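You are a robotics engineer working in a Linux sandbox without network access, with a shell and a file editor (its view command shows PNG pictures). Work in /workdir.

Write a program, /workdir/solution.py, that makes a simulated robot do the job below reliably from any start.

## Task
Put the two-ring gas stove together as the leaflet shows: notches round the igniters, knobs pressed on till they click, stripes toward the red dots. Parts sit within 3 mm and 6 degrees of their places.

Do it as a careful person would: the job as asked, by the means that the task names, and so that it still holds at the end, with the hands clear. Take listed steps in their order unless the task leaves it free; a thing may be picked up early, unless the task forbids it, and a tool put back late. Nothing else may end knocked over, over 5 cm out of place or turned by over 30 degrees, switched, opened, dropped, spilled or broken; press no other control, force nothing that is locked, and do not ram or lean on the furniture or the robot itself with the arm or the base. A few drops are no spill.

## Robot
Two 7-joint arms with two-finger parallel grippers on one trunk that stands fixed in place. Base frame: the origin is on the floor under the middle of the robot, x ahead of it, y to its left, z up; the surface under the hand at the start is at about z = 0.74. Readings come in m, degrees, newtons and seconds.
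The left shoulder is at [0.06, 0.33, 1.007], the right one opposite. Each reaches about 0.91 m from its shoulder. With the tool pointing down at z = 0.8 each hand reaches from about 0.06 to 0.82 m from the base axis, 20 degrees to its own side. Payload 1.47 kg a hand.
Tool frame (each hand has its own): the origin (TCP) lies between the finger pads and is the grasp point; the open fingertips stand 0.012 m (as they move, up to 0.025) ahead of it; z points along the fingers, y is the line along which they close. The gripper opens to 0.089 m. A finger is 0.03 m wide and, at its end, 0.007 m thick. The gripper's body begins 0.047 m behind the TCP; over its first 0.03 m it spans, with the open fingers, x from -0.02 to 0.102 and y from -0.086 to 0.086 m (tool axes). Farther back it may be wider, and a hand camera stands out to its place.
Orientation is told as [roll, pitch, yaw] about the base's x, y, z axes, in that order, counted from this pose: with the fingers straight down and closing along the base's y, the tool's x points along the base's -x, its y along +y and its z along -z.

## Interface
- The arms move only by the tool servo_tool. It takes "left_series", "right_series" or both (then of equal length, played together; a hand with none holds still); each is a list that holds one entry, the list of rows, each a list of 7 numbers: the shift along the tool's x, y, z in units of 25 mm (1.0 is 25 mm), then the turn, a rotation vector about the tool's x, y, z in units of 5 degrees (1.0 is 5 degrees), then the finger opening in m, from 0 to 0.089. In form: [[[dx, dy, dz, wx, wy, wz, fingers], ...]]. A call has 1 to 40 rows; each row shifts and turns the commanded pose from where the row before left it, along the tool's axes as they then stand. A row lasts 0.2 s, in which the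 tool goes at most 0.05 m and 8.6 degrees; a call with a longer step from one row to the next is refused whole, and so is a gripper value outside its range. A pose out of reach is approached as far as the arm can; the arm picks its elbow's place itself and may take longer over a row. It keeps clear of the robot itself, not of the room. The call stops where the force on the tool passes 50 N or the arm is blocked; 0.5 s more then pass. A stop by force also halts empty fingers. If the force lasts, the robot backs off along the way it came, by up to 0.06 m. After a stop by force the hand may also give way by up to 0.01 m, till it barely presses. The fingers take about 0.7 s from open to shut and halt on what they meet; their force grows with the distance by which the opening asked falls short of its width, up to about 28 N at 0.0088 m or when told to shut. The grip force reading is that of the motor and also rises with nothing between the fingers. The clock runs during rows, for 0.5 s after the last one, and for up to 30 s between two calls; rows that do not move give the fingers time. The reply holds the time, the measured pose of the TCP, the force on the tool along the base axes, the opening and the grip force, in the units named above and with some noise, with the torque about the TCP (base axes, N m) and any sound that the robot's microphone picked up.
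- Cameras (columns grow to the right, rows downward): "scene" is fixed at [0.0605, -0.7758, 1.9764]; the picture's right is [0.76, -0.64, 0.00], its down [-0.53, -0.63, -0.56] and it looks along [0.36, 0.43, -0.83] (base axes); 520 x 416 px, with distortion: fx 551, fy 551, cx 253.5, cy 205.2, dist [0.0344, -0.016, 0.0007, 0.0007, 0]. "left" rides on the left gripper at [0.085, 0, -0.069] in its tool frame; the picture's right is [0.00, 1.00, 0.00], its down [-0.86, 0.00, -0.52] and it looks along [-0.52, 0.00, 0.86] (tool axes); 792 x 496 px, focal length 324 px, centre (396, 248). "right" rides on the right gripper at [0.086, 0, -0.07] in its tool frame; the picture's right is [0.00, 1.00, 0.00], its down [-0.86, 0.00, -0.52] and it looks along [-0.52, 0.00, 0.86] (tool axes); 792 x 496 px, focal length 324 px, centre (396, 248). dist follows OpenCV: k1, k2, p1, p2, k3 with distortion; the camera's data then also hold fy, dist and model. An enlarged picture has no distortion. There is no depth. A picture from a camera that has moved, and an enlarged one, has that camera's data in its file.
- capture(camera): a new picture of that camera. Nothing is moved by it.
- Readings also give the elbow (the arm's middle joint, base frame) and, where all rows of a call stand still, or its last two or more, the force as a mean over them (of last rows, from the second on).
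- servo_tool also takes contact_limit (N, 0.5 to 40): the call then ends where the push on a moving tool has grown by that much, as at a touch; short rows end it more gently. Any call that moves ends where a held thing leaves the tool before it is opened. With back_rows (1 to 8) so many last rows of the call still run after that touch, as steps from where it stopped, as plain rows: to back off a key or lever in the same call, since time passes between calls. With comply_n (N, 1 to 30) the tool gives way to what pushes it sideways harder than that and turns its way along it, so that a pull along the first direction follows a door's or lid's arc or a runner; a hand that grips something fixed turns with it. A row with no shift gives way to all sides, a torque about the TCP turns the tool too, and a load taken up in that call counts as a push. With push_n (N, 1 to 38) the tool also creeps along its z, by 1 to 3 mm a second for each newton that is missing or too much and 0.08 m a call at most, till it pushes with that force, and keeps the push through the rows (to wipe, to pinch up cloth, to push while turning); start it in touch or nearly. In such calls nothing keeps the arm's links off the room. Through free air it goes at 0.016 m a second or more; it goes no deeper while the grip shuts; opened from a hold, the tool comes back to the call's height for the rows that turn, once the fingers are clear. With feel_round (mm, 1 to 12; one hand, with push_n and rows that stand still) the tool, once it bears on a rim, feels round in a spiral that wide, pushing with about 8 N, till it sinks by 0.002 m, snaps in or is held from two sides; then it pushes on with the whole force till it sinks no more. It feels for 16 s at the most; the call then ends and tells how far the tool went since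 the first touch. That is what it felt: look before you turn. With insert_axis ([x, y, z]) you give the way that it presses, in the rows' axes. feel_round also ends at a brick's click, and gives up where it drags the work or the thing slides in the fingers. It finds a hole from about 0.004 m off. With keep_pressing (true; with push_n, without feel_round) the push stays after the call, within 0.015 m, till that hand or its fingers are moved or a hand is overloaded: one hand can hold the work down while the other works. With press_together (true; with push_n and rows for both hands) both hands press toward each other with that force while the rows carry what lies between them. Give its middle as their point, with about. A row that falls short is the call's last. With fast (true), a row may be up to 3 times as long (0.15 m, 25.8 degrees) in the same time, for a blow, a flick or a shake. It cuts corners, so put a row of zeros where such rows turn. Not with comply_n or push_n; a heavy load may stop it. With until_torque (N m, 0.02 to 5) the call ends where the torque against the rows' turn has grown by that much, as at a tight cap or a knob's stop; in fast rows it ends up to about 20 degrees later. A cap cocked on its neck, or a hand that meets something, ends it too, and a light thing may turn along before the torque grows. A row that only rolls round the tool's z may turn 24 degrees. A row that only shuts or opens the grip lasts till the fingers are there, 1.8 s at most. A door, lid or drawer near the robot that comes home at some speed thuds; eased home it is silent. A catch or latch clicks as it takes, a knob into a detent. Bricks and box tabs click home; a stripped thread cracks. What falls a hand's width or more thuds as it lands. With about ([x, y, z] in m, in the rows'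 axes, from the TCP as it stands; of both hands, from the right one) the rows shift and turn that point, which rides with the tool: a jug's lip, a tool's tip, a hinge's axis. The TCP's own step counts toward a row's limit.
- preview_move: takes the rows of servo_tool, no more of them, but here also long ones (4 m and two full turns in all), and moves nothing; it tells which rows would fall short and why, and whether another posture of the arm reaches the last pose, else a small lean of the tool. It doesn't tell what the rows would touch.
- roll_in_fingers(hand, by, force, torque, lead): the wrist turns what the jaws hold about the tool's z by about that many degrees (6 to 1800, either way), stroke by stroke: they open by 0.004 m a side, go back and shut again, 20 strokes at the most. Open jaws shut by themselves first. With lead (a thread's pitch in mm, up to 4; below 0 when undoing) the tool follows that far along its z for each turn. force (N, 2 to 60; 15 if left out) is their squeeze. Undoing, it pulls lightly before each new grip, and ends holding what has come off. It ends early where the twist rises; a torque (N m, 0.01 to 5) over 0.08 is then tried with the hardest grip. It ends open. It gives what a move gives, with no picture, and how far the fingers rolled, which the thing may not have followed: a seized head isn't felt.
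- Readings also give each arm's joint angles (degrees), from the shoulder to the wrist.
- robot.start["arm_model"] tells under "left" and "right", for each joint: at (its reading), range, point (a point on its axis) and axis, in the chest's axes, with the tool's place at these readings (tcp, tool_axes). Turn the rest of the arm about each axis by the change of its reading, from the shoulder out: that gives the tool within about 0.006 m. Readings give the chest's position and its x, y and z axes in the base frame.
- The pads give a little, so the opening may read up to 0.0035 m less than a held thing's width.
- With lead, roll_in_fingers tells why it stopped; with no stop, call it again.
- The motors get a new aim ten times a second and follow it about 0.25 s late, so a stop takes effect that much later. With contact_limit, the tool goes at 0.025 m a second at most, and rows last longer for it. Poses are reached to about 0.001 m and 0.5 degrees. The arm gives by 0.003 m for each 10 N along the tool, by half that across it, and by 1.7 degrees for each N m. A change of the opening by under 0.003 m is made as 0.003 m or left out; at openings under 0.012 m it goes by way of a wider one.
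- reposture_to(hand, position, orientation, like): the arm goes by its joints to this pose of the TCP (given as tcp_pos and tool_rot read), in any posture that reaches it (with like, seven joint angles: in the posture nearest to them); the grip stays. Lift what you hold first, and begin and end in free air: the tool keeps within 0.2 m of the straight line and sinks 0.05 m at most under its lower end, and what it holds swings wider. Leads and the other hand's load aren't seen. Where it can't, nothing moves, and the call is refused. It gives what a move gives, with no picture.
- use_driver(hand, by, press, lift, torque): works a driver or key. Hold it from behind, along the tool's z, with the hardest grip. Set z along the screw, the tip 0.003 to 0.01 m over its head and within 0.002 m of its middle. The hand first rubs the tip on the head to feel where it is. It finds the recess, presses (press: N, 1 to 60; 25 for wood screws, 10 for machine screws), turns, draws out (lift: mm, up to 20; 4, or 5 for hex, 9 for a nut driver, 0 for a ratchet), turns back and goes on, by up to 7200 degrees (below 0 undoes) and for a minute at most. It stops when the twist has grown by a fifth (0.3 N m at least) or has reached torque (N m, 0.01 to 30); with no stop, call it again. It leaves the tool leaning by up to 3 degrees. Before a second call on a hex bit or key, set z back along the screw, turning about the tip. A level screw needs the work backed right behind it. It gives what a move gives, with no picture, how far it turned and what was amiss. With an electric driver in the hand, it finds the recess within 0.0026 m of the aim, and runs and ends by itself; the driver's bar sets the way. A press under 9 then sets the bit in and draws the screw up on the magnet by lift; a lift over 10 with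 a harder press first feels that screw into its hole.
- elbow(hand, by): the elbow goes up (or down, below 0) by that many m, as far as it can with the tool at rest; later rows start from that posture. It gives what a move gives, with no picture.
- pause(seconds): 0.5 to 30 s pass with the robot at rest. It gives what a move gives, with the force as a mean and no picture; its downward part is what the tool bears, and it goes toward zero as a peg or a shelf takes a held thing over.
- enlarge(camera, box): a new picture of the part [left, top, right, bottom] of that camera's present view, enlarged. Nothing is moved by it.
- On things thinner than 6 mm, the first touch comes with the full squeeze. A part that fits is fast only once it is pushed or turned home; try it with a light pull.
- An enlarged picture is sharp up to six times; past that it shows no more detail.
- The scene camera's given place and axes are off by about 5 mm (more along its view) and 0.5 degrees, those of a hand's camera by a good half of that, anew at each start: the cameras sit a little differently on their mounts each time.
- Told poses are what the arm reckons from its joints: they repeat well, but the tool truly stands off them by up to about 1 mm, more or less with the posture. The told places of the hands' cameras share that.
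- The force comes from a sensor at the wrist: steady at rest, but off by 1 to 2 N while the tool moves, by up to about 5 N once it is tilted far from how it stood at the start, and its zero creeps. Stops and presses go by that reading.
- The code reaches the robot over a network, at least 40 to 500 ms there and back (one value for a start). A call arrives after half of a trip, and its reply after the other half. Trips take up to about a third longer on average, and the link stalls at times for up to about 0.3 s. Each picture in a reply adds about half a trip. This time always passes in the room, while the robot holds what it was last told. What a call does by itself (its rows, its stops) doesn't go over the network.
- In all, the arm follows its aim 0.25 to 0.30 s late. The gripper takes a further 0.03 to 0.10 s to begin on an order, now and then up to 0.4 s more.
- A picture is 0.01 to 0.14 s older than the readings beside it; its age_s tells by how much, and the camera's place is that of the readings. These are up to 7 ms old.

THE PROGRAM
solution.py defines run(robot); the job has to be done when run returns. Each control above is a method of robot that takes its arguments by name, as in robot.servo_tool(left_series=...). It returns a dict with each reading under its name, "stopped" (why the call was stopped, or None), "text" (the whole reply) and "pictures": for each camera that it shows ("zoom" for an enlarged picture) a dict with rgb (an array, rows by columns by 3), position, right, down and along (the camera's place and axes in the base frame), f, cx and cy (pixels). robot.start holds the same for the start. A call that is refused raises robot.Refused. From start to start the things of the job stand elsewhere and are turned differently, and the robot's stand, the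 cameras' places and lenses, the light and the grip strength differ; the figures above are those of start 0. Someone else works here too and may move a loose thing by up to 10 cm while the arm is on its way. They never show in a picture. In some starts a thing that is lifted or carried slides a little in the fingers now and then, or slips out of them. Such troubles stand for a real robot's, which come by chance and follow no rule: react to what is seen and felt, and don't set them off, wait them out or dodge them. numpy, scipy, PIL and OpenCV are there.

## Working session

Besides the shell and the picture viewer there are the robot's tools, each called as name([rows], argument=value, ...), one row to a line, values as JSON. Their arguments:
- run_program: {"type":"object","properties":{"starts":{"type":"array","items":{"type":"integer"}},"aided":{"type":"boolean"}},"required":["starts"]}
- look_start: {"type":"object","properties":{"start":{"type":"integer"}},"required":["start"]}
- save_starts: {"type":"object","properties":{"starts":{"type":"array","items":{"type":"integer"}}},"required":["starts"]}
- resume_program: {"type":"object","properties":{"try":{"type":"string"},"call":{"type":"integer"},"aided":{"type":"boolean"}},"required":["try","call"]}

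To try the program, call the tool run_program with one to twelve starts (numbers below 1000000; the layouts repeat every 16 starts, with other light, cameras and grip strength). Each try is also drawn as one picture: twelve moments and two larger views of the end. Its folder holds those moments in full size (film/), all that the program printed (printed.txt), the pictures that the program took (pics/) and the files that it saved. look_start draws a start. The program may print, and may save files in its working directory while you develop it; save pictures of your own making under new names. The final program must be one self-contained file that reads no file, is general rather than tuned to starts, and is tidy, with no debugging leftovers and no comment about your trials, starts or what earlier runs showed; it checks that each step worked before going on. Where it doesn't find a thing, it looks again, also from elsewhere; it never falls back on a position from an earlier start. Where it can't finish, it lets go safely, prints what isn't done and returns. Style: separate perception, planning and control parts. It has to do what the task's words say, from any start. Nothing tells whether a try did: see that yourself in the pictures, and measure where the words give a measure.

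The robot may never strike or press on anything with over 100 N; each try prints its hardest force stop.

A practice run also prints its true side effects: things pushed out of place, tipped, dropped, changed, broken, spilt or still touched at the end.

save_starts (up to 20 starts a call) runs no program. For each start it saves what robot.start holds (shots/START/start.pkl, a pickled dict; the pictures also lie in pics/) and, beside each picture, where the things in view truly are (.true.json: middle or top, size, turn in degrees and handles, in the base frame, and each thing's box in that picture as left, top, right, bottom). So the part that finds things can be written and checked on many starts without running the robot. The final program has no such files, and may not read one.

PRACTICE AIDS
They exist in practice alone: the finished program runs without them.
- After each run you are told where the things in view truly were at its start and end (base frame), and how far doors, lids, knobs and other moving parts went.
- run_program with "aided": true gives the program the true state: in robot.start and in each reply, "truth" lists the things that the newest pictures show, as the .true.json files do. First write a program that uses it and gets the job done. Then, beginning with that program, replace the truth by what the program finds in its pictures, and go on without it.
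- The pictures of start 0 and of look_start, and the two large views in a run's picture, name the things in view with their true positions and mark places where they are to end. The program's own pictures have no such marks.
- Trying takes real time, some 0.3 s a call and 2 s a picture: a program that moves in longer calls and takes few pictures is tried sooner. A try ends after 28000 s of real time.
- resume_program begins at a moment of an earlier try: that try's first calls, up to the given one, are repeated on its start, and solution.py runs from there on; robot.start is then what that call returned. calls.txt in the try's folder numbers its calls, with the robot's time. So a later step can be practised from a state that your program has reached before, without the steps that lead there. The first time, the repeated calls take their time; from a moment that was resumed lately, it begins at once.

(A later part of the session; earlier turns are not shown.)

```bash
    """High poses from which a camera sees its half of the table; each round, from slightly other places."""
    shift = (0.04 * (round_number % 2), -0.05 * (round_number % 3), 0)
    aims = [(0.48, 0.38, 31), (0.78, 0.38, 38), (0.76, 0.1, 38), (0.52, 0.1, 28)]
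    poses = [looking_at(np.add((x, y, ROUGH_TABLE_HEIGHT), shift) * (1, build.outward, 1), mount, 180, pitch, 0.43)
             for x, y, pitch in aims]
    return [pose for pose in poses if build.joints_for(pose) is not None]


def calibration_poses(build, lens, stove, obstacles, count=6):
    """Tool poses, turned as differently as the arm allows, from which both red dots are seen."""
    def is_good(pose):
        view = View(lens.picture, pose @ lens.pose, [Body(Shape(boxes=finger_boxes(OPEN)), pose)])
        return (build.joints_for(pose) is not None and view.sees(carried(stove, DOTS), 0.012).all()
                and room(pose, OPEN, obstacles) > 0.025)

    options = list(filter(is_good, (looking_at(stove[:3, 3], lens.pose, build.bearing_of(stove[:3, 3]) + spin, pitch, 0.24)
                                    for spin in range(100, 261, 20) for pitch in range(-12, 37, 8))))
    chosen = options[:1]
    while 0 < len(chosen) < count:
        chosen.append(max(options, key=lambda pose: min(np.linalg.norm(rotation_between(pose, c)) for c in chosen)))
    return sorted(chosen, key=build.spin)


def look_pose(build, mount, point, width, obstacles, variant=0):
    """A pose for a close look down on a point; each variant turns the camera another way."""
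    spins = np.roll([180, 140, 220, 100, 260], -variant)
    for distance, spin, pitch in itertools.product((0.25, 0.31), spins, (20, 10, 30, 0, 40)):
        pose = looking_at(point, mount, build.bearing_of(point) + spin, pitch, distance)
        if build.joints_for(pose) is not None and room(pose, width, obstacles) > 0.02:
            return pose
    return None


# ---- grips

@dataclass(frozen=True, eq=False)
class Grip:
    """The tool's pose in a part's frame, the width of what the jaws close on, and their opening before."""
    tool: np.ndarray
    width: float
    opening: float
    cost: float


def grips_at(spots, width, opening, heights, pitches, slide=0.0, cost=0.0):
    """Grips at spots (x, y, the tool's yaw), with the fingers' lowest corner at each height; all in mm.
    A pitched finger takes a round wall up to slide off its middle, toward its low corner."""
    grips = []
    for (x, y, yaw), height, pitch in itertools.product(spots, heights, pitches):
        off_middle = min(slide, 0.45 * abs(pitch))
        touch = np.array([x, y, height + (15 - off_middle) * math.sin(math.radians(abs(pitch)))]) * MM
        tool = tool_pose(touch, yaw, pitch) @ frame((np.sign(pitch) * off_middle * MM, 0, -finger_tip(width * MM)))
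        grips.append(Grip(tool, width * MM, opening * MM, cost + abs(pitch) / 12 + abs(height - heights[0]) / 2))
    return grips


@lru_cache
def grips_for(kind):
    """A dish is taken by its rim, a support by a prong, a knob by its bar, and all else round the outside."""
    def round_about(radius, step, yaws):
        return [(radius * math.cos(math.radians(angle)), radius * math.sin(math.radians(angle)), angle + yaw)
                for angle in range(0, 360, step) for yaw in yaws]

    def up_to(limit):
        return range(-limit, limit + 1, 8)

    if kind is DISH:
        return grips_at(round_about(55.9, 15, (90, -90)), 4.2, 20, [4.5], up_to(16))
    if kind is SUPPORT:
        return grips_at(round_about(48, 90, (0, 180)), 4, 24, [31], up_to(32))
    width, all_round = 2 * kind.shape.tubes[0, 1] / MM, round_about(0, 10, (0,))
    if kind is KNOB:
        return (grips_at(round_about(0, 180, (0,)), 11, 24, [14.5, 17], up_to(24))
                + grips_at(all_round, width, width + 12, [4, 6], up_to(24), 10, cost=5))
    heights = [1.8, 3] if kind in LIDS.values() else [2.8, 5]
    return (grips_at(all_round, width, width + 14, heights, up_to(40), 12)
            + grips_at(all_round, width, width + 7, heights[:1], up_to(16), 12, cost=2))


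# ---- picking and placing

STAND_OFF, RELEASE = 0.07, 0.012


def backed_off(tool, by=STAND_OFF):
    return tool @ frame((0, 0, -by))


def strain(build, tool):
    """How awkward a tool pose is for the arm; infinite out of reach."""
    reserve = build.reserve(tool)
    if reserve < 10 * MM:
        return math.inf
    return tilt_of(tool @ FINGERS_DOWN) / 20 + ((build.spin(tool) - 180) / 110) ** 2 + max(0, 0.035 - reserve) / 0.012


def crowding(build, tool, widths, obstacles):
    """What it costs to have things close to the hand as it works at a pose; infinite if it can't."""
    if any(build.joints_for(pose) is None for pose in (tool, backed_off(tool), raised(tool, STAND_OFF))):
        return math.inf
    if min(room(tool, width, obstacles) for width in widths) < 0.6 * MM:
        return math.inf
    return max(0, 5.5 - room(raised(tool, 4 * MM), max(widths), obstacles) / MM)


def cheapest(options, further_cost):
    """The option (cost, thing) with the least sum of its cost and its further cost, as (sum, thing)."""
    best = (math.inf, None)
    for cost, thing in sorted(options, key=lambda option: option[0]):
        if cost >= best[0]:
            break
        best = min(best, (cost + further_cost(thing), thing), key=lambda option: option[0])
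    return best


def alike(kind, pose):
    """The poses in which a part looks the same as in this one."""
    return [pose @ turn("z", yaw) for yaw in range(0, 360, kind.period or 15)]


def hover_pose(build, tool, width, load, obstacles):
    """A pose above and beside the placing pose from which the camera sees past the load, with a clear
    way across; None if there is none."""
    camera_side = tool[:3, 0] * (1, 1, 0) / np.linalg.norm(tool[:2, 0])
    aside = -camera_side * (load.shape.tubes[:, 1].max() + 0.02)
    for height in (0.025, 0.035, 0.045, 0.06, 0.075):
        way = [moved(raised(tool, height), aside * share) for share in (1, 0.66, 0.33, 0)]
        if build.joints_for(way[0]) is not None and min(room(pose, width, obstacles, load) for pose in way) > 7 * MM:
            return way[0]
    return None


def plan_placing(build, load, width, places, obstacles):
    """The best of the places for a load (a body in the tool's frame), as (cost, place)."""
    def further_cost(place):
        tool = place @ inverse(load.pose)
        cost = crowding(build, tool, (width, width + RELEASE), obstacles)
        return cost if cost < math.inf and hover_pose(build, tool, width, load, obstacles) is not None else math.inf

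    return cheapest([(strain(build, place @ inverse(load.pose)), place) for place in places], further_cost)


def plan_grip(build, part, places, obstacles):
    """The best grip with which an arm can take a part and bring it to one of the places, as (cost, grip)."""
    def further_cost(grip):
        cost = crowding(build, part.pose @ grip.tool, (grip.width, grip.opening), obstacles)
        if cost < math.inf:
            load = Body(part.kind.shape, inverse(grip.tool))
            cost += plan_placing(build, load, grip.width, places, obstacles)[0] - least_placing[grip]
        return cost

    grips = [grip for grip in grips_for(part.kind) if strain(build, part.pose @ grip.tool) < math.inf]
    least_placing = {grip: min(strain(build, place @ grip.tool) for place in places) for grip in grips}
    return cheapest([(grip.cost + strain(build, part.pose @ grip.tool) + least_placing[grip], grip) for grip in grips],
                    further_cost)


def free_place(scene, part):
    """A level spot with room for the part, near the middle of what both arms reach."""
    radius = part.kind.shape.tubes[:, 1].max()
    spots = scene.spots()[::4, ::4].reshape(-1, 3)
    rim = np.array([(math.cos(angle), math.sin(angle), 0) for angle in np.arange(8) * np.pi / 4]) * (radius + 0.01)
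    flat = (scene.ground(spots[:, None] + rim) == spots[:, 2:]).all(1) & (spots[:, 0] > scene.table_map.front + radius)
    standing = [body for body in scene.bodies(part) if len(body.shape.tubes) or body.shape in (LEAFLET, WALL)]
    space = np.min([body.distance(spots + (0, 0, 5 * MM)) for body in standing], 0) - radius
    merit = np.minimum(space, 0.04) - 0.1 * np.linalg.norm(spots[:, :2] - (0.55, 0), axis=1)
    return frame(spots[np.where(flat, merit, -np.inf).argmax()])


'''
open(p,'w').write(s)
E
cat > src/e_control.py <<'E'
# ======================================================================================
# Control
# ======================================================================================

class Arm:
    """One arm with its gripper and camera. Its load is the part that it holds, as a body in the tool's frame."""

    ROW_SHIFT, ROW_TURN, ROW_TIME, ROWS_A_CALL = 0.025, 5.0, 0.2, 40
    TOUCH = 4.5

    def __init__(self, robot, side):
        self.robot, self.side = robot, side
        self.build = ArmBuild(robot.start, side)
        self._read(robot.start)
        self.opening, self.load, self.held_width = OPEN, None, 0.0
        picture = robot.start["pictures"][side]
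        axes = Rotation.from_matrix(np.column_stack([picture[name] for name in ("right", "down", "along")]))
        self.lens = View(picture, inverse(self.pose) @ frame(picture["position"], axes.as_matrix()))

    def _read(self, reply):
        side = self.side
        self.pose = frame(reply[f"{side}_tcp_pos"]) @ turn("xyz", reply[f"{side}_tool_rot"]) @ FINGERS_DOWN
        self.width, self.joints = reply[f"{side}_grip_width"], reply[f"{side}_joint angles"]
        self.stopped, self.text = reply["stopped"], reply["text"]

    def _call(self, control, **arguments):
        try:
            return getattr(self.robot, control)(**arguments)
        except self.robot.Refused as refusal:
            raise Setback(f"the robot refused: {refusal}") from refusal

    @property
    def mount(self):
        return self.lens.pose

    @property
    def holds(self):
        return self.load is not None and self.width > self.held_width / 2

    # ---- pictures

    def _view(self, picture):
        return View(picture, self.pose @ self.mount, [Body(Shape(boxes=finger_boxes(self.width)), self.pose)])

    def capture(self):
        return self._view(self._call("capture", camera=self.side)["pictures"][self.side])

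    def enlarge(self, body, margin):
        """A picture that the body fills, with a margin round it."""
        pixels, depth = self.lens.project(carried(inverse(self.pose) @ body.pose, body.shape.points))
        size, low, high = self.lens.size, pixels.min(0), pixels.max(0)
        half = size / 2 * np.clip(((high - low + 2 * margin * self.lens.f / depth.min()) / size).max(), 1 / 6, 1)
        middle = np.clip((low + high) / 2, half, size - half)
        box = [int(round(value)) for value in (*(middle - half), *(middle + half))]
        return self._view(self._call("enlarge", camera=self.side, box=box)["pictures"]["zoom"])

    # ---- moves

    def _rows(self, goals, speed):
        """Rows for the straight ways from the measured pose through the goals."""
        rows, here = [], self.pose
        for goal in goals:
            for pose in between(here, goal, speed * self.ROW_TIME, 5.0):
                shift, rotation = (inverse(here) @ pose)[:3, 3], rotation_between(here, pose)
                rows.append([*(shift / self.ROW_SHIFT).tolist(), *(rotation / self.ROW_TURN).tolist(), self.opening])
                here = pose
        return rows

    def _still(self, count):
        return [[0, 0, 0, 0, 0, 0, self.opening]] * count

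    def _play(self, rows, **options):
        for first in range(0, len(rows), self.ROWS_A_CALL):
            series = {f"{self.side}_series": [rows[first:first + self.ROWS_A_CALL]]}
            self._read(self._call("servo_tool", **series, **options))
            if self.stopped:
                break
        self._check_load()

    def _check_load(self):
        if self.load is not None and not self.holds:
            raise Setback("it slipped out of the fingers")

    def _check_arrival(self, goal):
        if self.stopped or math.dist(self.pose[:3, 3], goal[:3, 3]) > 6 * MM:
            raise Setback(f"the {self.side} hand didn't get where it was sent ({self.stopped or 'out of reach'})")

    def move(self, *goals, speed=0.1):
        """Go a short way through free air, in straight lines."""
        self._play(self._rows(goals, speed) + self._still(1))
        self._check_arrival(goals[-1])

    def reposture(self, pose):
        """Go through free air by the joints, into the plain posture."""
        orientation = Rotation.from_matrix((pose @ FINGERS_DOWN)[:3, :3]).as_euler("xyz", degrees=True)
        self._read(self._call("reposture_to", hand=self.side, position=pose[:3, 3].tolist(),
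                              orientation=orientation.tolist(), like=self.build.joints_for(pose).tolist()))
        self._check_load()
        self._check_arrival(pose)

    def feel_to(self, *goals, speed=0.025, force=TOUCH):
        """Go through the goals till something pushes back with that force. Returns whether something did."""
        self._play(self._rows(goals, speed), contact_limit=force)
        return bool(self.stopped)

    def trim(self, goal):
        """Take out the sideways miss that friction in the joints has left."""
        for _ in range(3):
            if apart(self.pose, goal) < 0.35 * MM or self.feel_to(goal):
                break

    def feel_round(self):
        """Press the load lightly down and search in a small spiral till it sinks."""
        self._play(self._still(5), push_n=8, feel_round=3, insert_axis=(-self.pose[2, :3]).tolist())

    def set_opening(self, opening):
        self.opening, self.load = float(min(opening, OPEN)), None
        self._play(self._still(2))

    def grasp(self, load, width):
        """Close the fingers on something of that width."""
        self.set_opening(0)
        if abs(self.width - width) > 1.5 * MM + 0.04 * width:
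            raise Setback(f"the fingers closed to {self.width / MM:.1f} mm instead of {width / MM:.1f}")
        self.load, self.held_width = load, self.width

    def let_go(self):
        """Open the fingers a little and draw them back."""
        self.set_opening(max(self.opening, self.width + RELEASE))
        self.move(backed_off(self.pose, 0.015), backed_off(self.pose), speed=0.08)


E
cat > src/f_job.py <<'E'
# ======================================================================================
# The job
# ======================================================================================

class Job:
    TRIES = 8
    GOOD_MATCH = 0.75

    def __init__(self, robot):
        self.arms = [Arm(robot, side) for side in ("left", "right")]
        self.scene, self.surveys = Scene(), 0
        self.working = None

    # ---- getting about

    def obstacles(self, arm, *without):
        parked = [Body(hand_shape(OPEN), home_pose(other.build)) for other in self.arms if other is not arm]
        return self.scene.bodies(*without) + parked

    def travel(self, arm, goal, *without):
        """Bring one hand to a pose in free air, while the other waits at home."""
        if self.working not in (None, arm):
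            self.park()
        self.working = arm
        for pose in route(arm.build, arm.joints, arm.pose, goal, arm.width, self.obstacles(arm, *without), arm.load):
            arm.reposture(pose)

    def park(self):
        if self.working:
            self.travel(self.working, home_pose(self.working.build))
            self.working = None

    def arms_by_nearness(self, pose):
        return sorted(self.arms, key=lambda arm: math.dist(arm.build.shoulder[:2], pose[:2, 3]))

    # ---- looking

    def view_from(self, arm, pose):
        self.travel(arm, pose)
        return arm.capture()

    def view_table(self):
        """Views of the whole table, by arm."""
        self.surveys += 1
        return {arm: [self.view_from(arm, pose) for pose in survey_poses(arm.build, arm.mount, self.surveys - 1)]
                for arm in self.arms}

    def get_ready(self):
        """Find the stove, calibrate both hand cameras on its red dots, and find everything else."""
        for arm in reversed(self.arms):
            arm.reposture(home_pose(arm.build))
        views = self.view_table()
        stove = find_stove(sum(views.values(), []))
        if stove is None:
            raise Setback("the stove isn't to be seen")
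        self.scene.map_table(stove, sum(views.values(), []))
        stoves, true_views = [], []
        for arm in reversed(self.arms):
            poses = calibration_poses(arm.build, arm.lens, stove, self.obstacles(arm))
            mount, pose, miss = calibrated([self.view_from(arm, pose) for pose in poses] + views[arm], arm.mount, stove)
            if miss > 1.5 * MM:
                raise Setback(f"the {arm.side} camera's views of the red dots don't agree")
            true_views += [view.placed(view.pose @ inverse(arm.mount) @ mount) for view in views[arm]]
            arm.lens = arm.lens.placed(mount)
            stoves.append(pose)
        self.scene.map_table(halfway(*stoves), true_views)
        self.scene.find_loose_parts(true_views)

    def survey(self):
        """Look the whole table over anew."""
        views = sum(self.view_table().values(), [])
        known, seen = self.scene.stove, find_stove(views)
        shifted = seen is not None and np.abs(carried(seen, DOTS) - carried(known, DOTS))[:, :2].max() > 3 * MM
        self.scene.map_table(level((*seen[:2, 3], known[2, 3]), yaw_of(seen)) if shifted else known, views)
        self.scene.find_loose_parts(views)

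    def look_down_on(self, pose, variant=0):
        for arm in self.arms_by_nearness(pose):
            tool = look_pose(arm.build, arm.mount, pose[:3, 3], arm.width, self.obstacles(arm), variant)
            if tool is not None:
                self.travel(arm, tool)
                return arm
        raise Setback("no hand can get over it")

    def examine(self, part, variant):
        """Measure a loose part from above, wherever it is now. Returns the view."""
        if part.pose is None:
            self.survey()
        for _ in range(2):
            if part.pose is None:
                raise Setback("it isn't to be seen")
            before = part.pose
            arm = self.look_down_on(part.pose, variant)
            if part in self.scene.refresh(arm.capture()):
                break
            if apart(before, part.pose) < 0.03:
                view = arm.enlarge(part.body, 0.01)
                if self.remeasure(part, [view], Doubt(3 * MM, 3 * MM, 10, 180)):
                    return view
                break
        part.pose = None
        raise Setback("it isn't where it was")

    def remeasure(self, part, views, doubt):
        """Update a part's pose from close views, if the newest of them shows it well."""
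        others = self.scene.near(part.body, part)
        pose = measured(part.kind, part.pose, views, doubt, others)[0]
        if measured(part.kind, pose, views[-1:], Doubt(MM, MM, 1, 1), others)[1] < self.GOOD_MATCH:
            return False
        part.pose = self.scene.settled(pose)
        return True

    # ---- picking

    def choose_grip(self, part):
        """An arm and a grip for bringing the part to its place or, failing that, to a handier spot."""
        for is_final in (True, False):
            places = alike(part.kind, self.scene.place(part)) if is_final else self.handy_places(part)
            for arm in self.arms_by_nearness(part.pose):
                cost, grip = plan_grip(arm.build, part, places, self.obstacles(arm, part))
                if cost < math.inf:
                    return arm, grip, is_final
        raise Setback("no hand can get a grip on it")

    def handy_places(self, part):
        spot = free_place(self.scene, part)
        return [spot @ turn("z", yaw) for yaw in range(0, 360, 30)]

    def pick(self, part, view):
        """Take a part up. Returns the arm, and whether that can bring it straight to its place."""
        views = [view]
        for _ in range(3):
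            arm, grip, is_final = self.choose_grip(part)
            planned = part.pose @ grip.tool
            self.travel(arm, backed_off(planned))
            arm.set_opening(grip.opening)
            views.append(arm.enlarge(part.body, 0.01))
            if not self.remeasure(part, views, Doubt(2 * MM, 3 * MM, 8, 180)):
                raise Setback("it has been moved")
            tool = part.pose @ grip.tool
            if (math.dist(tool[:3, 3], planned[:3, 3]) < 0.01 and np.linalg.norm(rotation_between(tool, planned)) < 8
                    and crowding(arm.build, tool, (grip.width, grip.opening), self.obstacles(arm, part)) < math.inf):
                break
        else:
            raise Setback("the views of it don't agree")
        if not arm.feel_to(backed_off(tool, 0.045), backed_off(tool, 0.012)):
            arm.feel_to(tool, speed=0.015)
        if math.dist(arm.pose[:3, 3], tool[:3, 3]) > 2.5 * MM:
            raise Setback("the fingers met something on the way down")
        too_high = (inverse(tool) @ arm.pose)[2, 3]
        arm.grasp(Body(part.kind.shape, inverse(grip.tool @ frame((0, 0, too_high)))), grip.width)
        arm.move(raised(arm.pose, 0.01), raised(arm.pose, STAND_OFF), speed=0.07)
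        return arm, is_final

    # ---- placing

    def measure_load(self, arm, part):
        """See how the part sits in the fingers."""
        held = Body(part.kind.shape, arm.pose @ arm.load.pose)
        view = arm.enlarge(held, 0.008)
        for doubt in (Doubt(1.5 * MM, 2 * MM, 3, 3), Doubt(4 * MM, 5 * MM, 12, 10), Doubt(7 * MM, 8 * MM, 25, 180)):
            pose, match = measured(part.kind, held.pose, [view], doubt)
            if match > self.GOOD_MATCH:
                arm.load = Body(part.kind.shape, inverse(arm.pose) @ pose)
                return
        raise Setback("it doesn't show in the fingers as it should")

    def hover(self, arm, part, places):
        """Hold the part beside the best of the places, and see how it sits in the fingers. Returns that place."""
        obstacles = self.obstacles(arm, part)
        for attempt in range(4):
            cost, place = plan_placing(arm.build, arm.load, arm.width, places, obstacles)
            if cost == math.inf:
                break
            pose = hover_pose(arm.build, place @ inverse(arm.load.pose), arm.width, arm.load, obstacles)
            if attempt and math.dist(pose[:3, 3], arm.pose[:3, 3]) < 0.03 and np.linalg.norm(rotation_between(pose, arm.pose)) < 20:
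                return place, max(pose[2, 3], arm.pose[2, 3])
            self.travel(arm, pose, part)
            self.measure_load(arm, part)
        raise Setback("it can't be put down as it sits in the fingers")

    def sighted_place(self, arm, part, place):
        """The place, corrected by where the arm's own camera sees the body that will centre the part."""
        guide, height = self.scene.guide(part)
        guide = Body(guide.shape, level((*guide.pose[:2, 3], self.scene.stove[2, 3] + height), yaw_of(guide.pose)))
        others = self.scene.near(guide, part) + [Body(part.kind.shape, arm.pose @ arm.load.pose)]
        pose, match = fitted(guide, [arm.enlarge(guide, 0.008)], Doubt(2 * MM, 0.7 * MM, 0, 0), others)
        if match < 0.35:
            raise StoveMoved("its place doesn't show where it was")
        return level(pose[:3, 3] + (0, 0, part.kind.seat - height), yaw_of(place))

    @staticmethod
    def lower(arm, place, height, sink):
        """Bring the load over its place at that height of the tool, and lower it till it bears.
        Returns how far above the place it is then."""
        tool = place @ inverse(arm.load.pose)
        arm.move(raised(arm.pose, height - arm.pose[2, 3]), raised(tool, height - tool[2, 3]), speed=0.08)
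        if not arm.feel_to(raised(tool, sink + 2 * MM)):
            arm.trim(raised(tool, sink + 2 * MM))
            arm.feel_to(raised(arm.pose, tool[2, 3] - 4 * MM - arm.pose[2, 3]), speed=0.008)
        return arm.pose[2, 3] - tool[2, 3]

    @staticmethod
    def press_home(arm):
        """Press a knob down till it clicks, or else till it withstands a light pull."""
        for force in (24, 34):
            arm.feel_to(raised(arm.pose, -0.02), speed=0.005, force=force)
            if "snap" in arm.text or "click" in arm.text or arm.feel_to(raised(arm.pose, 4 * MM), speed=0.003, force=3):
                return
        raise Setback("it doesn't click home")

    def seat(self, arm, part):
        """Put the held part in its place. Returns that place as the arm's camera saw it."""
        allowed = 6 * MM if part.kind is KNOB else 1.8 * MM
        for attempt in range(3):
            place, height = self.hover(arm, part, alike(part.kind, self.scene.place(part)))
            place = self.sighted_place(arm, part, place)
            left_over = self.lower(arm, place, height, part.kind.sink)
            if left_over > allowed and attempt:
                arm.feel_round()
                left_over = (arm.pose @ arm.load.pose)[2, 3] - place[2, 3]
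            if left_over <= allowed:
                if part.kind is KNOB:
                    self.press_home(arm)
                part.pose = arm.pose @ arm.load.pose
                arm.let_go()
                return place
            print(f"The {part} stopped {left_over / MM:.1f} mm above its place.")
            arm.move(raised(arm.pose, height - arm.pose[2, 3]), speed=0.05)
        raise Setback("it won't go down into its place")

    def set_aside(self, arm, part):
        """Put the held part down where there is room."""
        obstacles = self.obstacles(arm, part)
        cost, place = plan_placing(arm.build, arm.load, arm.width, self.handy_places(part) + [part.pose], obstacles)
        if cost == math.inf:
            place = part.pose
        tool = place @ inverse(arm.load.pose)
        self.travel(arm, raised(tool, STAND_OFF), part)
        arm.feel_to(raised(tool, -0.01))
        part.pose = arm.pose @ arm.load.pose
        arm.let_go()

    def is_in_place(self, arm, part, place):
        """Whether the arm's camera shows the part at the place."""
        view = arm.enlarge(Body(part.kind.shape, place), 0.01)
        pose, match = measured(part.kind, place, [view], Doubt(2 * MM, 2 * MM, 3, 4), self.scene.near(part.body, part))
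        off = inverse(place) @ pose
        if match > 0.6:
            part.pose = pose
        return (match > 0.6 and np.abs(off[:3, 3]).max() < 2.5 * MM and tilt_of(off) < 5
                and abs(wrapped(yaw_of(off), part.kind.period or 1e-6)) < 5)

    # ---- the steps

    def try_part(self, part, attempt):
        arm, is_final = self.pick(part, self.examine(part, attempt))
        if not is_final:
            self.set_aside(arm, part)
            return
        place = self.seat(arm, part)
        if not self.is_in_place(arm, part, place):
            raise Setback("it doesn't sit right")
        part.done = True

    def free_hand(self, part):
        """After a setback: put down what the hand holds, and get the hand up and away from things."""
        arm = self.working
        if arm is None:
            return
        if arm.holds:
            try:
                arm.move(raised(arm.pose, max(0, self.scene.stove[2, 3] + 0.1 - arm.pose[2, 3])), speed=0.05)
                self.set_aside(arm, part)
                return
            except Setback as setback:
                print(f"The {part} couldn't be set aside: {setback}.")
        if arm.holds:
            arm.feel_to(raised(arm.pose, self.scene.table_map.height - arm.pose[2, 3]))
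        if arm.load is not None:
            below = (arm.pose @ arm.load.pose)[:3, 3]
            part.pose = level((*below[:2], self.scene.ground(below)))
        if arm.load is not None or room(arm.pose, arm.width, self.scene.bodies()) < 0.02:
            arm.let_go()

    def fit_part(self, part):
        for attempt in range(self.TRIES):
            try:
                self.try_part(part, attempt)
            except Setback as setback:
                print(f"Trouble with the {part}: {setback}.")
                self.free_hand(part)
                if isinstance(setback, StoveMoved) or attempt % 3 == 2:
                    part.pose = None
            if part.done:
                print(f"The {part} is in place.")
                return
        raise Setback(f"the {part} couldn't be put in place")

    def assemble(self):
        self.get_ready()
        for part in self.scene.parts:
            self.fit_part(part)


def run(robot):
    job = Job(robot)
    try:
        job.assemble()
    except Setback as setback:
        print(f"Stopped: {setback}.")
    try:
        job.park()
    except Setback as setback:
        print(f"The hand stays where it is: {setback}.")
    left = [str(part) for part in job.scene.parts if not part.done]
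    print("Not done: " + ", ".join(left) + "." if left else "The stove is together.")
E
python3 - <<'E'
p='/workdir/src/a_geometry.py'
s=open(p).read()
s=s.replace('''it can be tried again after a new look."""
''','''it can be tried again after a new look."""


class StoveMoved(Setback):
    """The stove isn't where it was found."""
''')
s=s.replace('''FINGERS_DOWN = frame''','''def halfway(a, b):
    return level((a[:3, 3] + b[:3, 3]) / 2, yaw_of(a) + wrapped(yaw_of(b) - yaw_of(a)) / 2)


FINGERS_DOWN = frame''')
open(p,'w').write(s)
p='/workdir/dev/data.py'
s=open(p).read()
s=s.replace("[Body(hand_shape(e['width']),e['tool'])]","[Body(Shape(boxes=finger_boxes(e['width'])),e['tool'])]")
s=s.replace("    return Scene(S,TableMap(vs,S[2,3]-STOVE_HEIGHT*MM)),vs","    sc=Scene(); sc.map_table(S,vs); return sc,vs")
open(p,'w').write(s)
E
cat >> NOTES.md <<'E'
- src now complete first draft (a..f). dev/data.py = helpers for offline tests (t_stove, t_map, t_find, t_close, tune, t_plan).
E
cat > dev/t_plan.py <<'E'
import sys; sys.path.insert(0,'dev')
from data import *
class R: pass
for n in map(int,sys.argv[1:]):
    d=load(n); sc,vs=scene(n,d); sc.find_loose_parts(vs)
    r=R(); r.start=pickle.load(open(f'shots/{n-16}/start.pkl','rb')); job=Job(r); job.scene=sc
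    out=[]
    for a in job.arms:
        a.pose=home_pose(a.build); a.joints=a.build.joints_for(a.pose)
        def rep(p,a=a): a.pose=p; a.joints=a.build.joints_for(p); cnt[0]+=1
        a.reposture=rep
    for part in sc.parts:
        if part.pose is None: out.append(f'{part}: MISSING'); continue
        # true pose
        t=min([t for t in parts_of([t for e in d['survey'] for t in e['truth']]) if KINDS[t['name']] is part.kind],key=lambda t:math.dist(t['centre'],part.pose[:3,3]))
        if t['tilt']==0: part.pose=level([*t['centre'][:2],sc.table_map.height+(BOARD_HEIGHT if t['foot_top_z'][0]>.745 else 0)],t['yaw']+YAW0.get(part.kind,0))
        else:
            for c in d['close']:
                if math.dist(c['t']['centre'],t['centre'])<0.005:
                    part.pose=measured(part.kind,part.pose,[view(c[x],MOUNTS[n]) for x in 'AB'],Doubt(3*MM,4*MM,12,180))[0]
        t0=time.time(); cnt=[0]
        try:
            job.look_down_on(part.pose)
            arm,grip,fin=job.choose_grip(part); tool=part.pose@grip.tool
            job.travel(arm,backed_off(tool)); arm.load=Body(part.kind.shape,inverse(grip.tool)); arm.width=grip.width
            arm.pose=raised(tool,STAND_OFF); arm.joints=arm.build.joints_for(arm.pose)
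            ob=job.obstacles(arm,part); c,place=plan_placing(arm.build,arm.load,grip.width,alike(part.kind,sc.place(part)),ob)
            pt=place@grip.tool; h=hover_pose(arm.build,pt,grip.width,arm.load,ob); job.travel(arm,h,part); arm.load=None
            arm.pose=backed_off(pt); arm.joints=arm.build.joints_for(arm.pose)
            cr=crowding(arm.build,tool,(grip.width,grip.opening),ob)
            s=f"{arm.side[0]} g{grip.cost:.1f} tilt{tilt_of(tool@FINGERS_DOWN):.0f}/{tilt_of(pt@FINGERS_DOWN):.0f} spin{arm.build.spin(tool):.0f}/{arm.build.spin(pt):.0f} cr{cr:.1f} c{c:.1f} h{(h-pt)[2,3]*1e3:.0f} legs{cnt[0]} {time.time()-t0:.0f}s"
            if grip.cost>0 or cr>0.5 or c>2 or cnt[0]>5 or time.time()-t0>5 or not fin: out.append(f'{part} {part.pose[:2,3]} t{t["tilt"]}: '+s+('' if fin else ' STAGED'))
        except Setback as e: out.append(f'{part} {part.pose[:2,3]} t{t["tilt"]}: FAIL {e}')
        part.pose=sc.place(part); part.done=True
    print(n,'\n   '.join(['']+out),flush=True)
E
dev/build.sh && export OMP_NUM_THREADS=1 && (python3 dev/t_plan.py 16 17 18 19 20 21 22 23 > /tmp/a.txt 2>&1 & python3 dev/t_plan.py 24 25 26 27 28 29 30 31 > /tmp/b.txt 2>&1; wait; cat /tmp/a.txt /tmp/b.txt | cut -c1-170)
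```

```text
built
16 
17 
   large burner lid [0.88 0.31] t0: l g3.3 tilt40/40 spin154/216 cr0.8 c2.1 h25 legs4 1s
18 
   large burner lid [0.79 0.27] t0: l g1.3 tilt16/16 spin175/175 cr0.0 c0.8 h25 legs4 0s
   small burner lid [ 0.77 -0.26] t0: r g0.7 tilt8/8 spin178/174 cr0.0 c0.4 h25 legs4 0s
   pan support of the large burner [0.8  0.45] t6: l g0.7 tilt5/8 spin178/152 cr0.0 c0.5 h45 legs4 0s
   knob of the large burner [0.49 0.08] t0: l g1.2 tilt0/0 spin304/205 cr0.0 c0.1 h25 legs4 0s
   knob of the small burner [ 0.5  -0.12] t0: r g1.2 tilt0/0 spin255/155 cr0.0 c0.1 h25 legs4 0s
19 
   knob of the large burner [0.44 0.11] t0: l g1.2 tilt0/0 spin267/212 cr0.0 c0.1 h25 legs4 1s
   knob of the small burner [ 0.44 -0.21] t0: r g0.0 tilt0/0 spin188/338 cr0.0 c2.1 h25 legs5 1s
20 
   knob of the large burner [0.31 0.32] t0: l g0.7 tilt8/8 spin234/293 cr0.0 c1.4 h25 legs4 0s
   knob of the small burner: MISSING
21 
   large burner lid [0.81 0.43] t0: l g1.3 tilt16/16 spin182/172 cr0.0 c0.8 h25 legs5 1s
   small burner lid [ 0.42 -0.22] t19: r g0.7 tilt12/8 spin185/93 cr0.0 c1.0 h25 legs4 1s
22 
   small burner head [ 0.64 -0.2 ] t0: r g0.7 tilt8/8 spin126/193 cr0.0 c1.0 h25 legs4 0s
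   small flame ring [ 0.72 -0.16] t0: r g0.7 tilt8/8 spin175/177 cr0.0 c1.0 h25 legs4 0s
   small burner lid [ 0.79 -0.16] t0: r g1.3 tilt16/16 spin177/177 cr0.0 c0.8 h25 legs4 0s
   pan support of the small burner [ 0.82 -0.33] t6: r g1.3 tilt15/16 spin218/200 cr0.0 c0.8 h45 legs4 0s
   knob of the large burner [0.49 0.38] t19: l g1.3 tilt15/16 spin309/197 cr0.0 c0.8 h25 legs4 0s
23 
   large burner lid [0.77 0.22] t0: l g0.7 tilt8/8 spin176/181 cr0.0 c0.4 h25 legs4 0s
   pan support of the small burner [ 0.83 -0.42] t7: r g2.0 tilt17/24 spin210/218 cr0.0 c1.3 h45 legs4 0s
   knob of the large burner [0.47 0.32] t20: l g1.3 tilt16/16 spin316/215 cr0.0 c0.9 h25 legs4 0s
   knob of the small burner [0.48 0.04] t0: l g0.7 tilt8/8 spin277/226 cr0.0 c0.6 h25 legs3 0s
24 
   small burner head [ 0.63 -0.16] t0: r g0.7 tilt8/8 spin209/160 cr0.0 c0.4 h25 legs4 1s
   small flame ring [ 0.71 -0.21] t0: r g0.7 tilt8/8 spin182/186 cr0.0 c0.4 h25 legs4 1s
   large burner lid [0.78 0.36] t0: l g0.7 tilt8/8 spin220/187 cr0.0 c0.4 h25 legs4 1s
   small burner lid [ 0.56 -0.17] t0: r g0.7 tilt8/8 spin177/181 cr0.0 c0.4 h25 legs4 1s
   pan support of the large burner [0.82 0.53] t5: l g1.3 tilt10/16 spin187/139 cr0.0 c0.9 h45 legs4 1s
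   pan support of the small burner [ 0.82 -0.22] t0: r g1.3 tilt16/16 spin136/199 cr0.0 c0.8 h45 legs5 1s
   knob of the small burner [ 0.49 -0.19] t20: r g0.7 tilt13/8 spin151/147 cr0.0 c0.5 h25 legs4 1s
25 
   pan support of the small burner [ 0.66 -0.41] t7: r g0.0 tilt7/0 spin225/198 cr0.0 c0.0 h45 legs7 1s
26 
   large burner lid [0.71 0.43] t0: l g0.0 tilt0/0 spin175/176 cr0.0 c0.0 h25 legs7 1s
27 
   knob of the large burner [ 0.39 -0.07] t0: r g1.2 tilt0/0 spin197/318 cr0.0 c1.6 h25 legs3 1s
28 
   small burner lid [ 0.84 -0.3 ] t0: r g2.0 tilt24/24 spin178/173 cr0.0 c1.2 h25 legs5 1s
29 
   large burner lid [0.85 0.36] t0: l g2.7 tilt32/32 spin188/158 cr0.0 c1.6 h25 legs4 1s
   pan support of the large burner [0.71 0.48] t6: l g0.7 tilt6/8 spin189/154 cr0.0 c0.5 h45 legs4 1s
   pan support of the small burner [ 0.78 -0.44] t6: r g0.7 tilt2/8 spin158/206 cr0.0 c0.5 h45 legs4 1s
   knob of the large burner [0.44 0.15] t0: l g1.2 tilt0/0 spin136/207 cr0.0 c0.1 h25 legs4 0s
30 
31 
   small burner head [ 0.62 -0.17] t0: r g0.7 tilt8/8 spin220/172 cr0.0 c0.9 h25 legs4 0s
   small flame ring [ 0.71 -0.19] t0: r g0.7 tilt8/8 spin186/182 cr0.0 c1.0 h25 legs4 0s
   large burner lid [0.69 0.57] t11: l g1.3 tilt6/16 spin229/188 cr0.0 c0.8 h25 legs4 1s
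   small burner lid [ 0.8  -0.18] t0: r g1.3 tilt16/16 spin182/188 cr0.0 c0.8 h25 legs4 0s
   pan support of the large burner [0.82 0.5 ] t6: l g2.0 tilt19/24 spin134/138 cr0.0 c1.3 h45 legs4 0s
```

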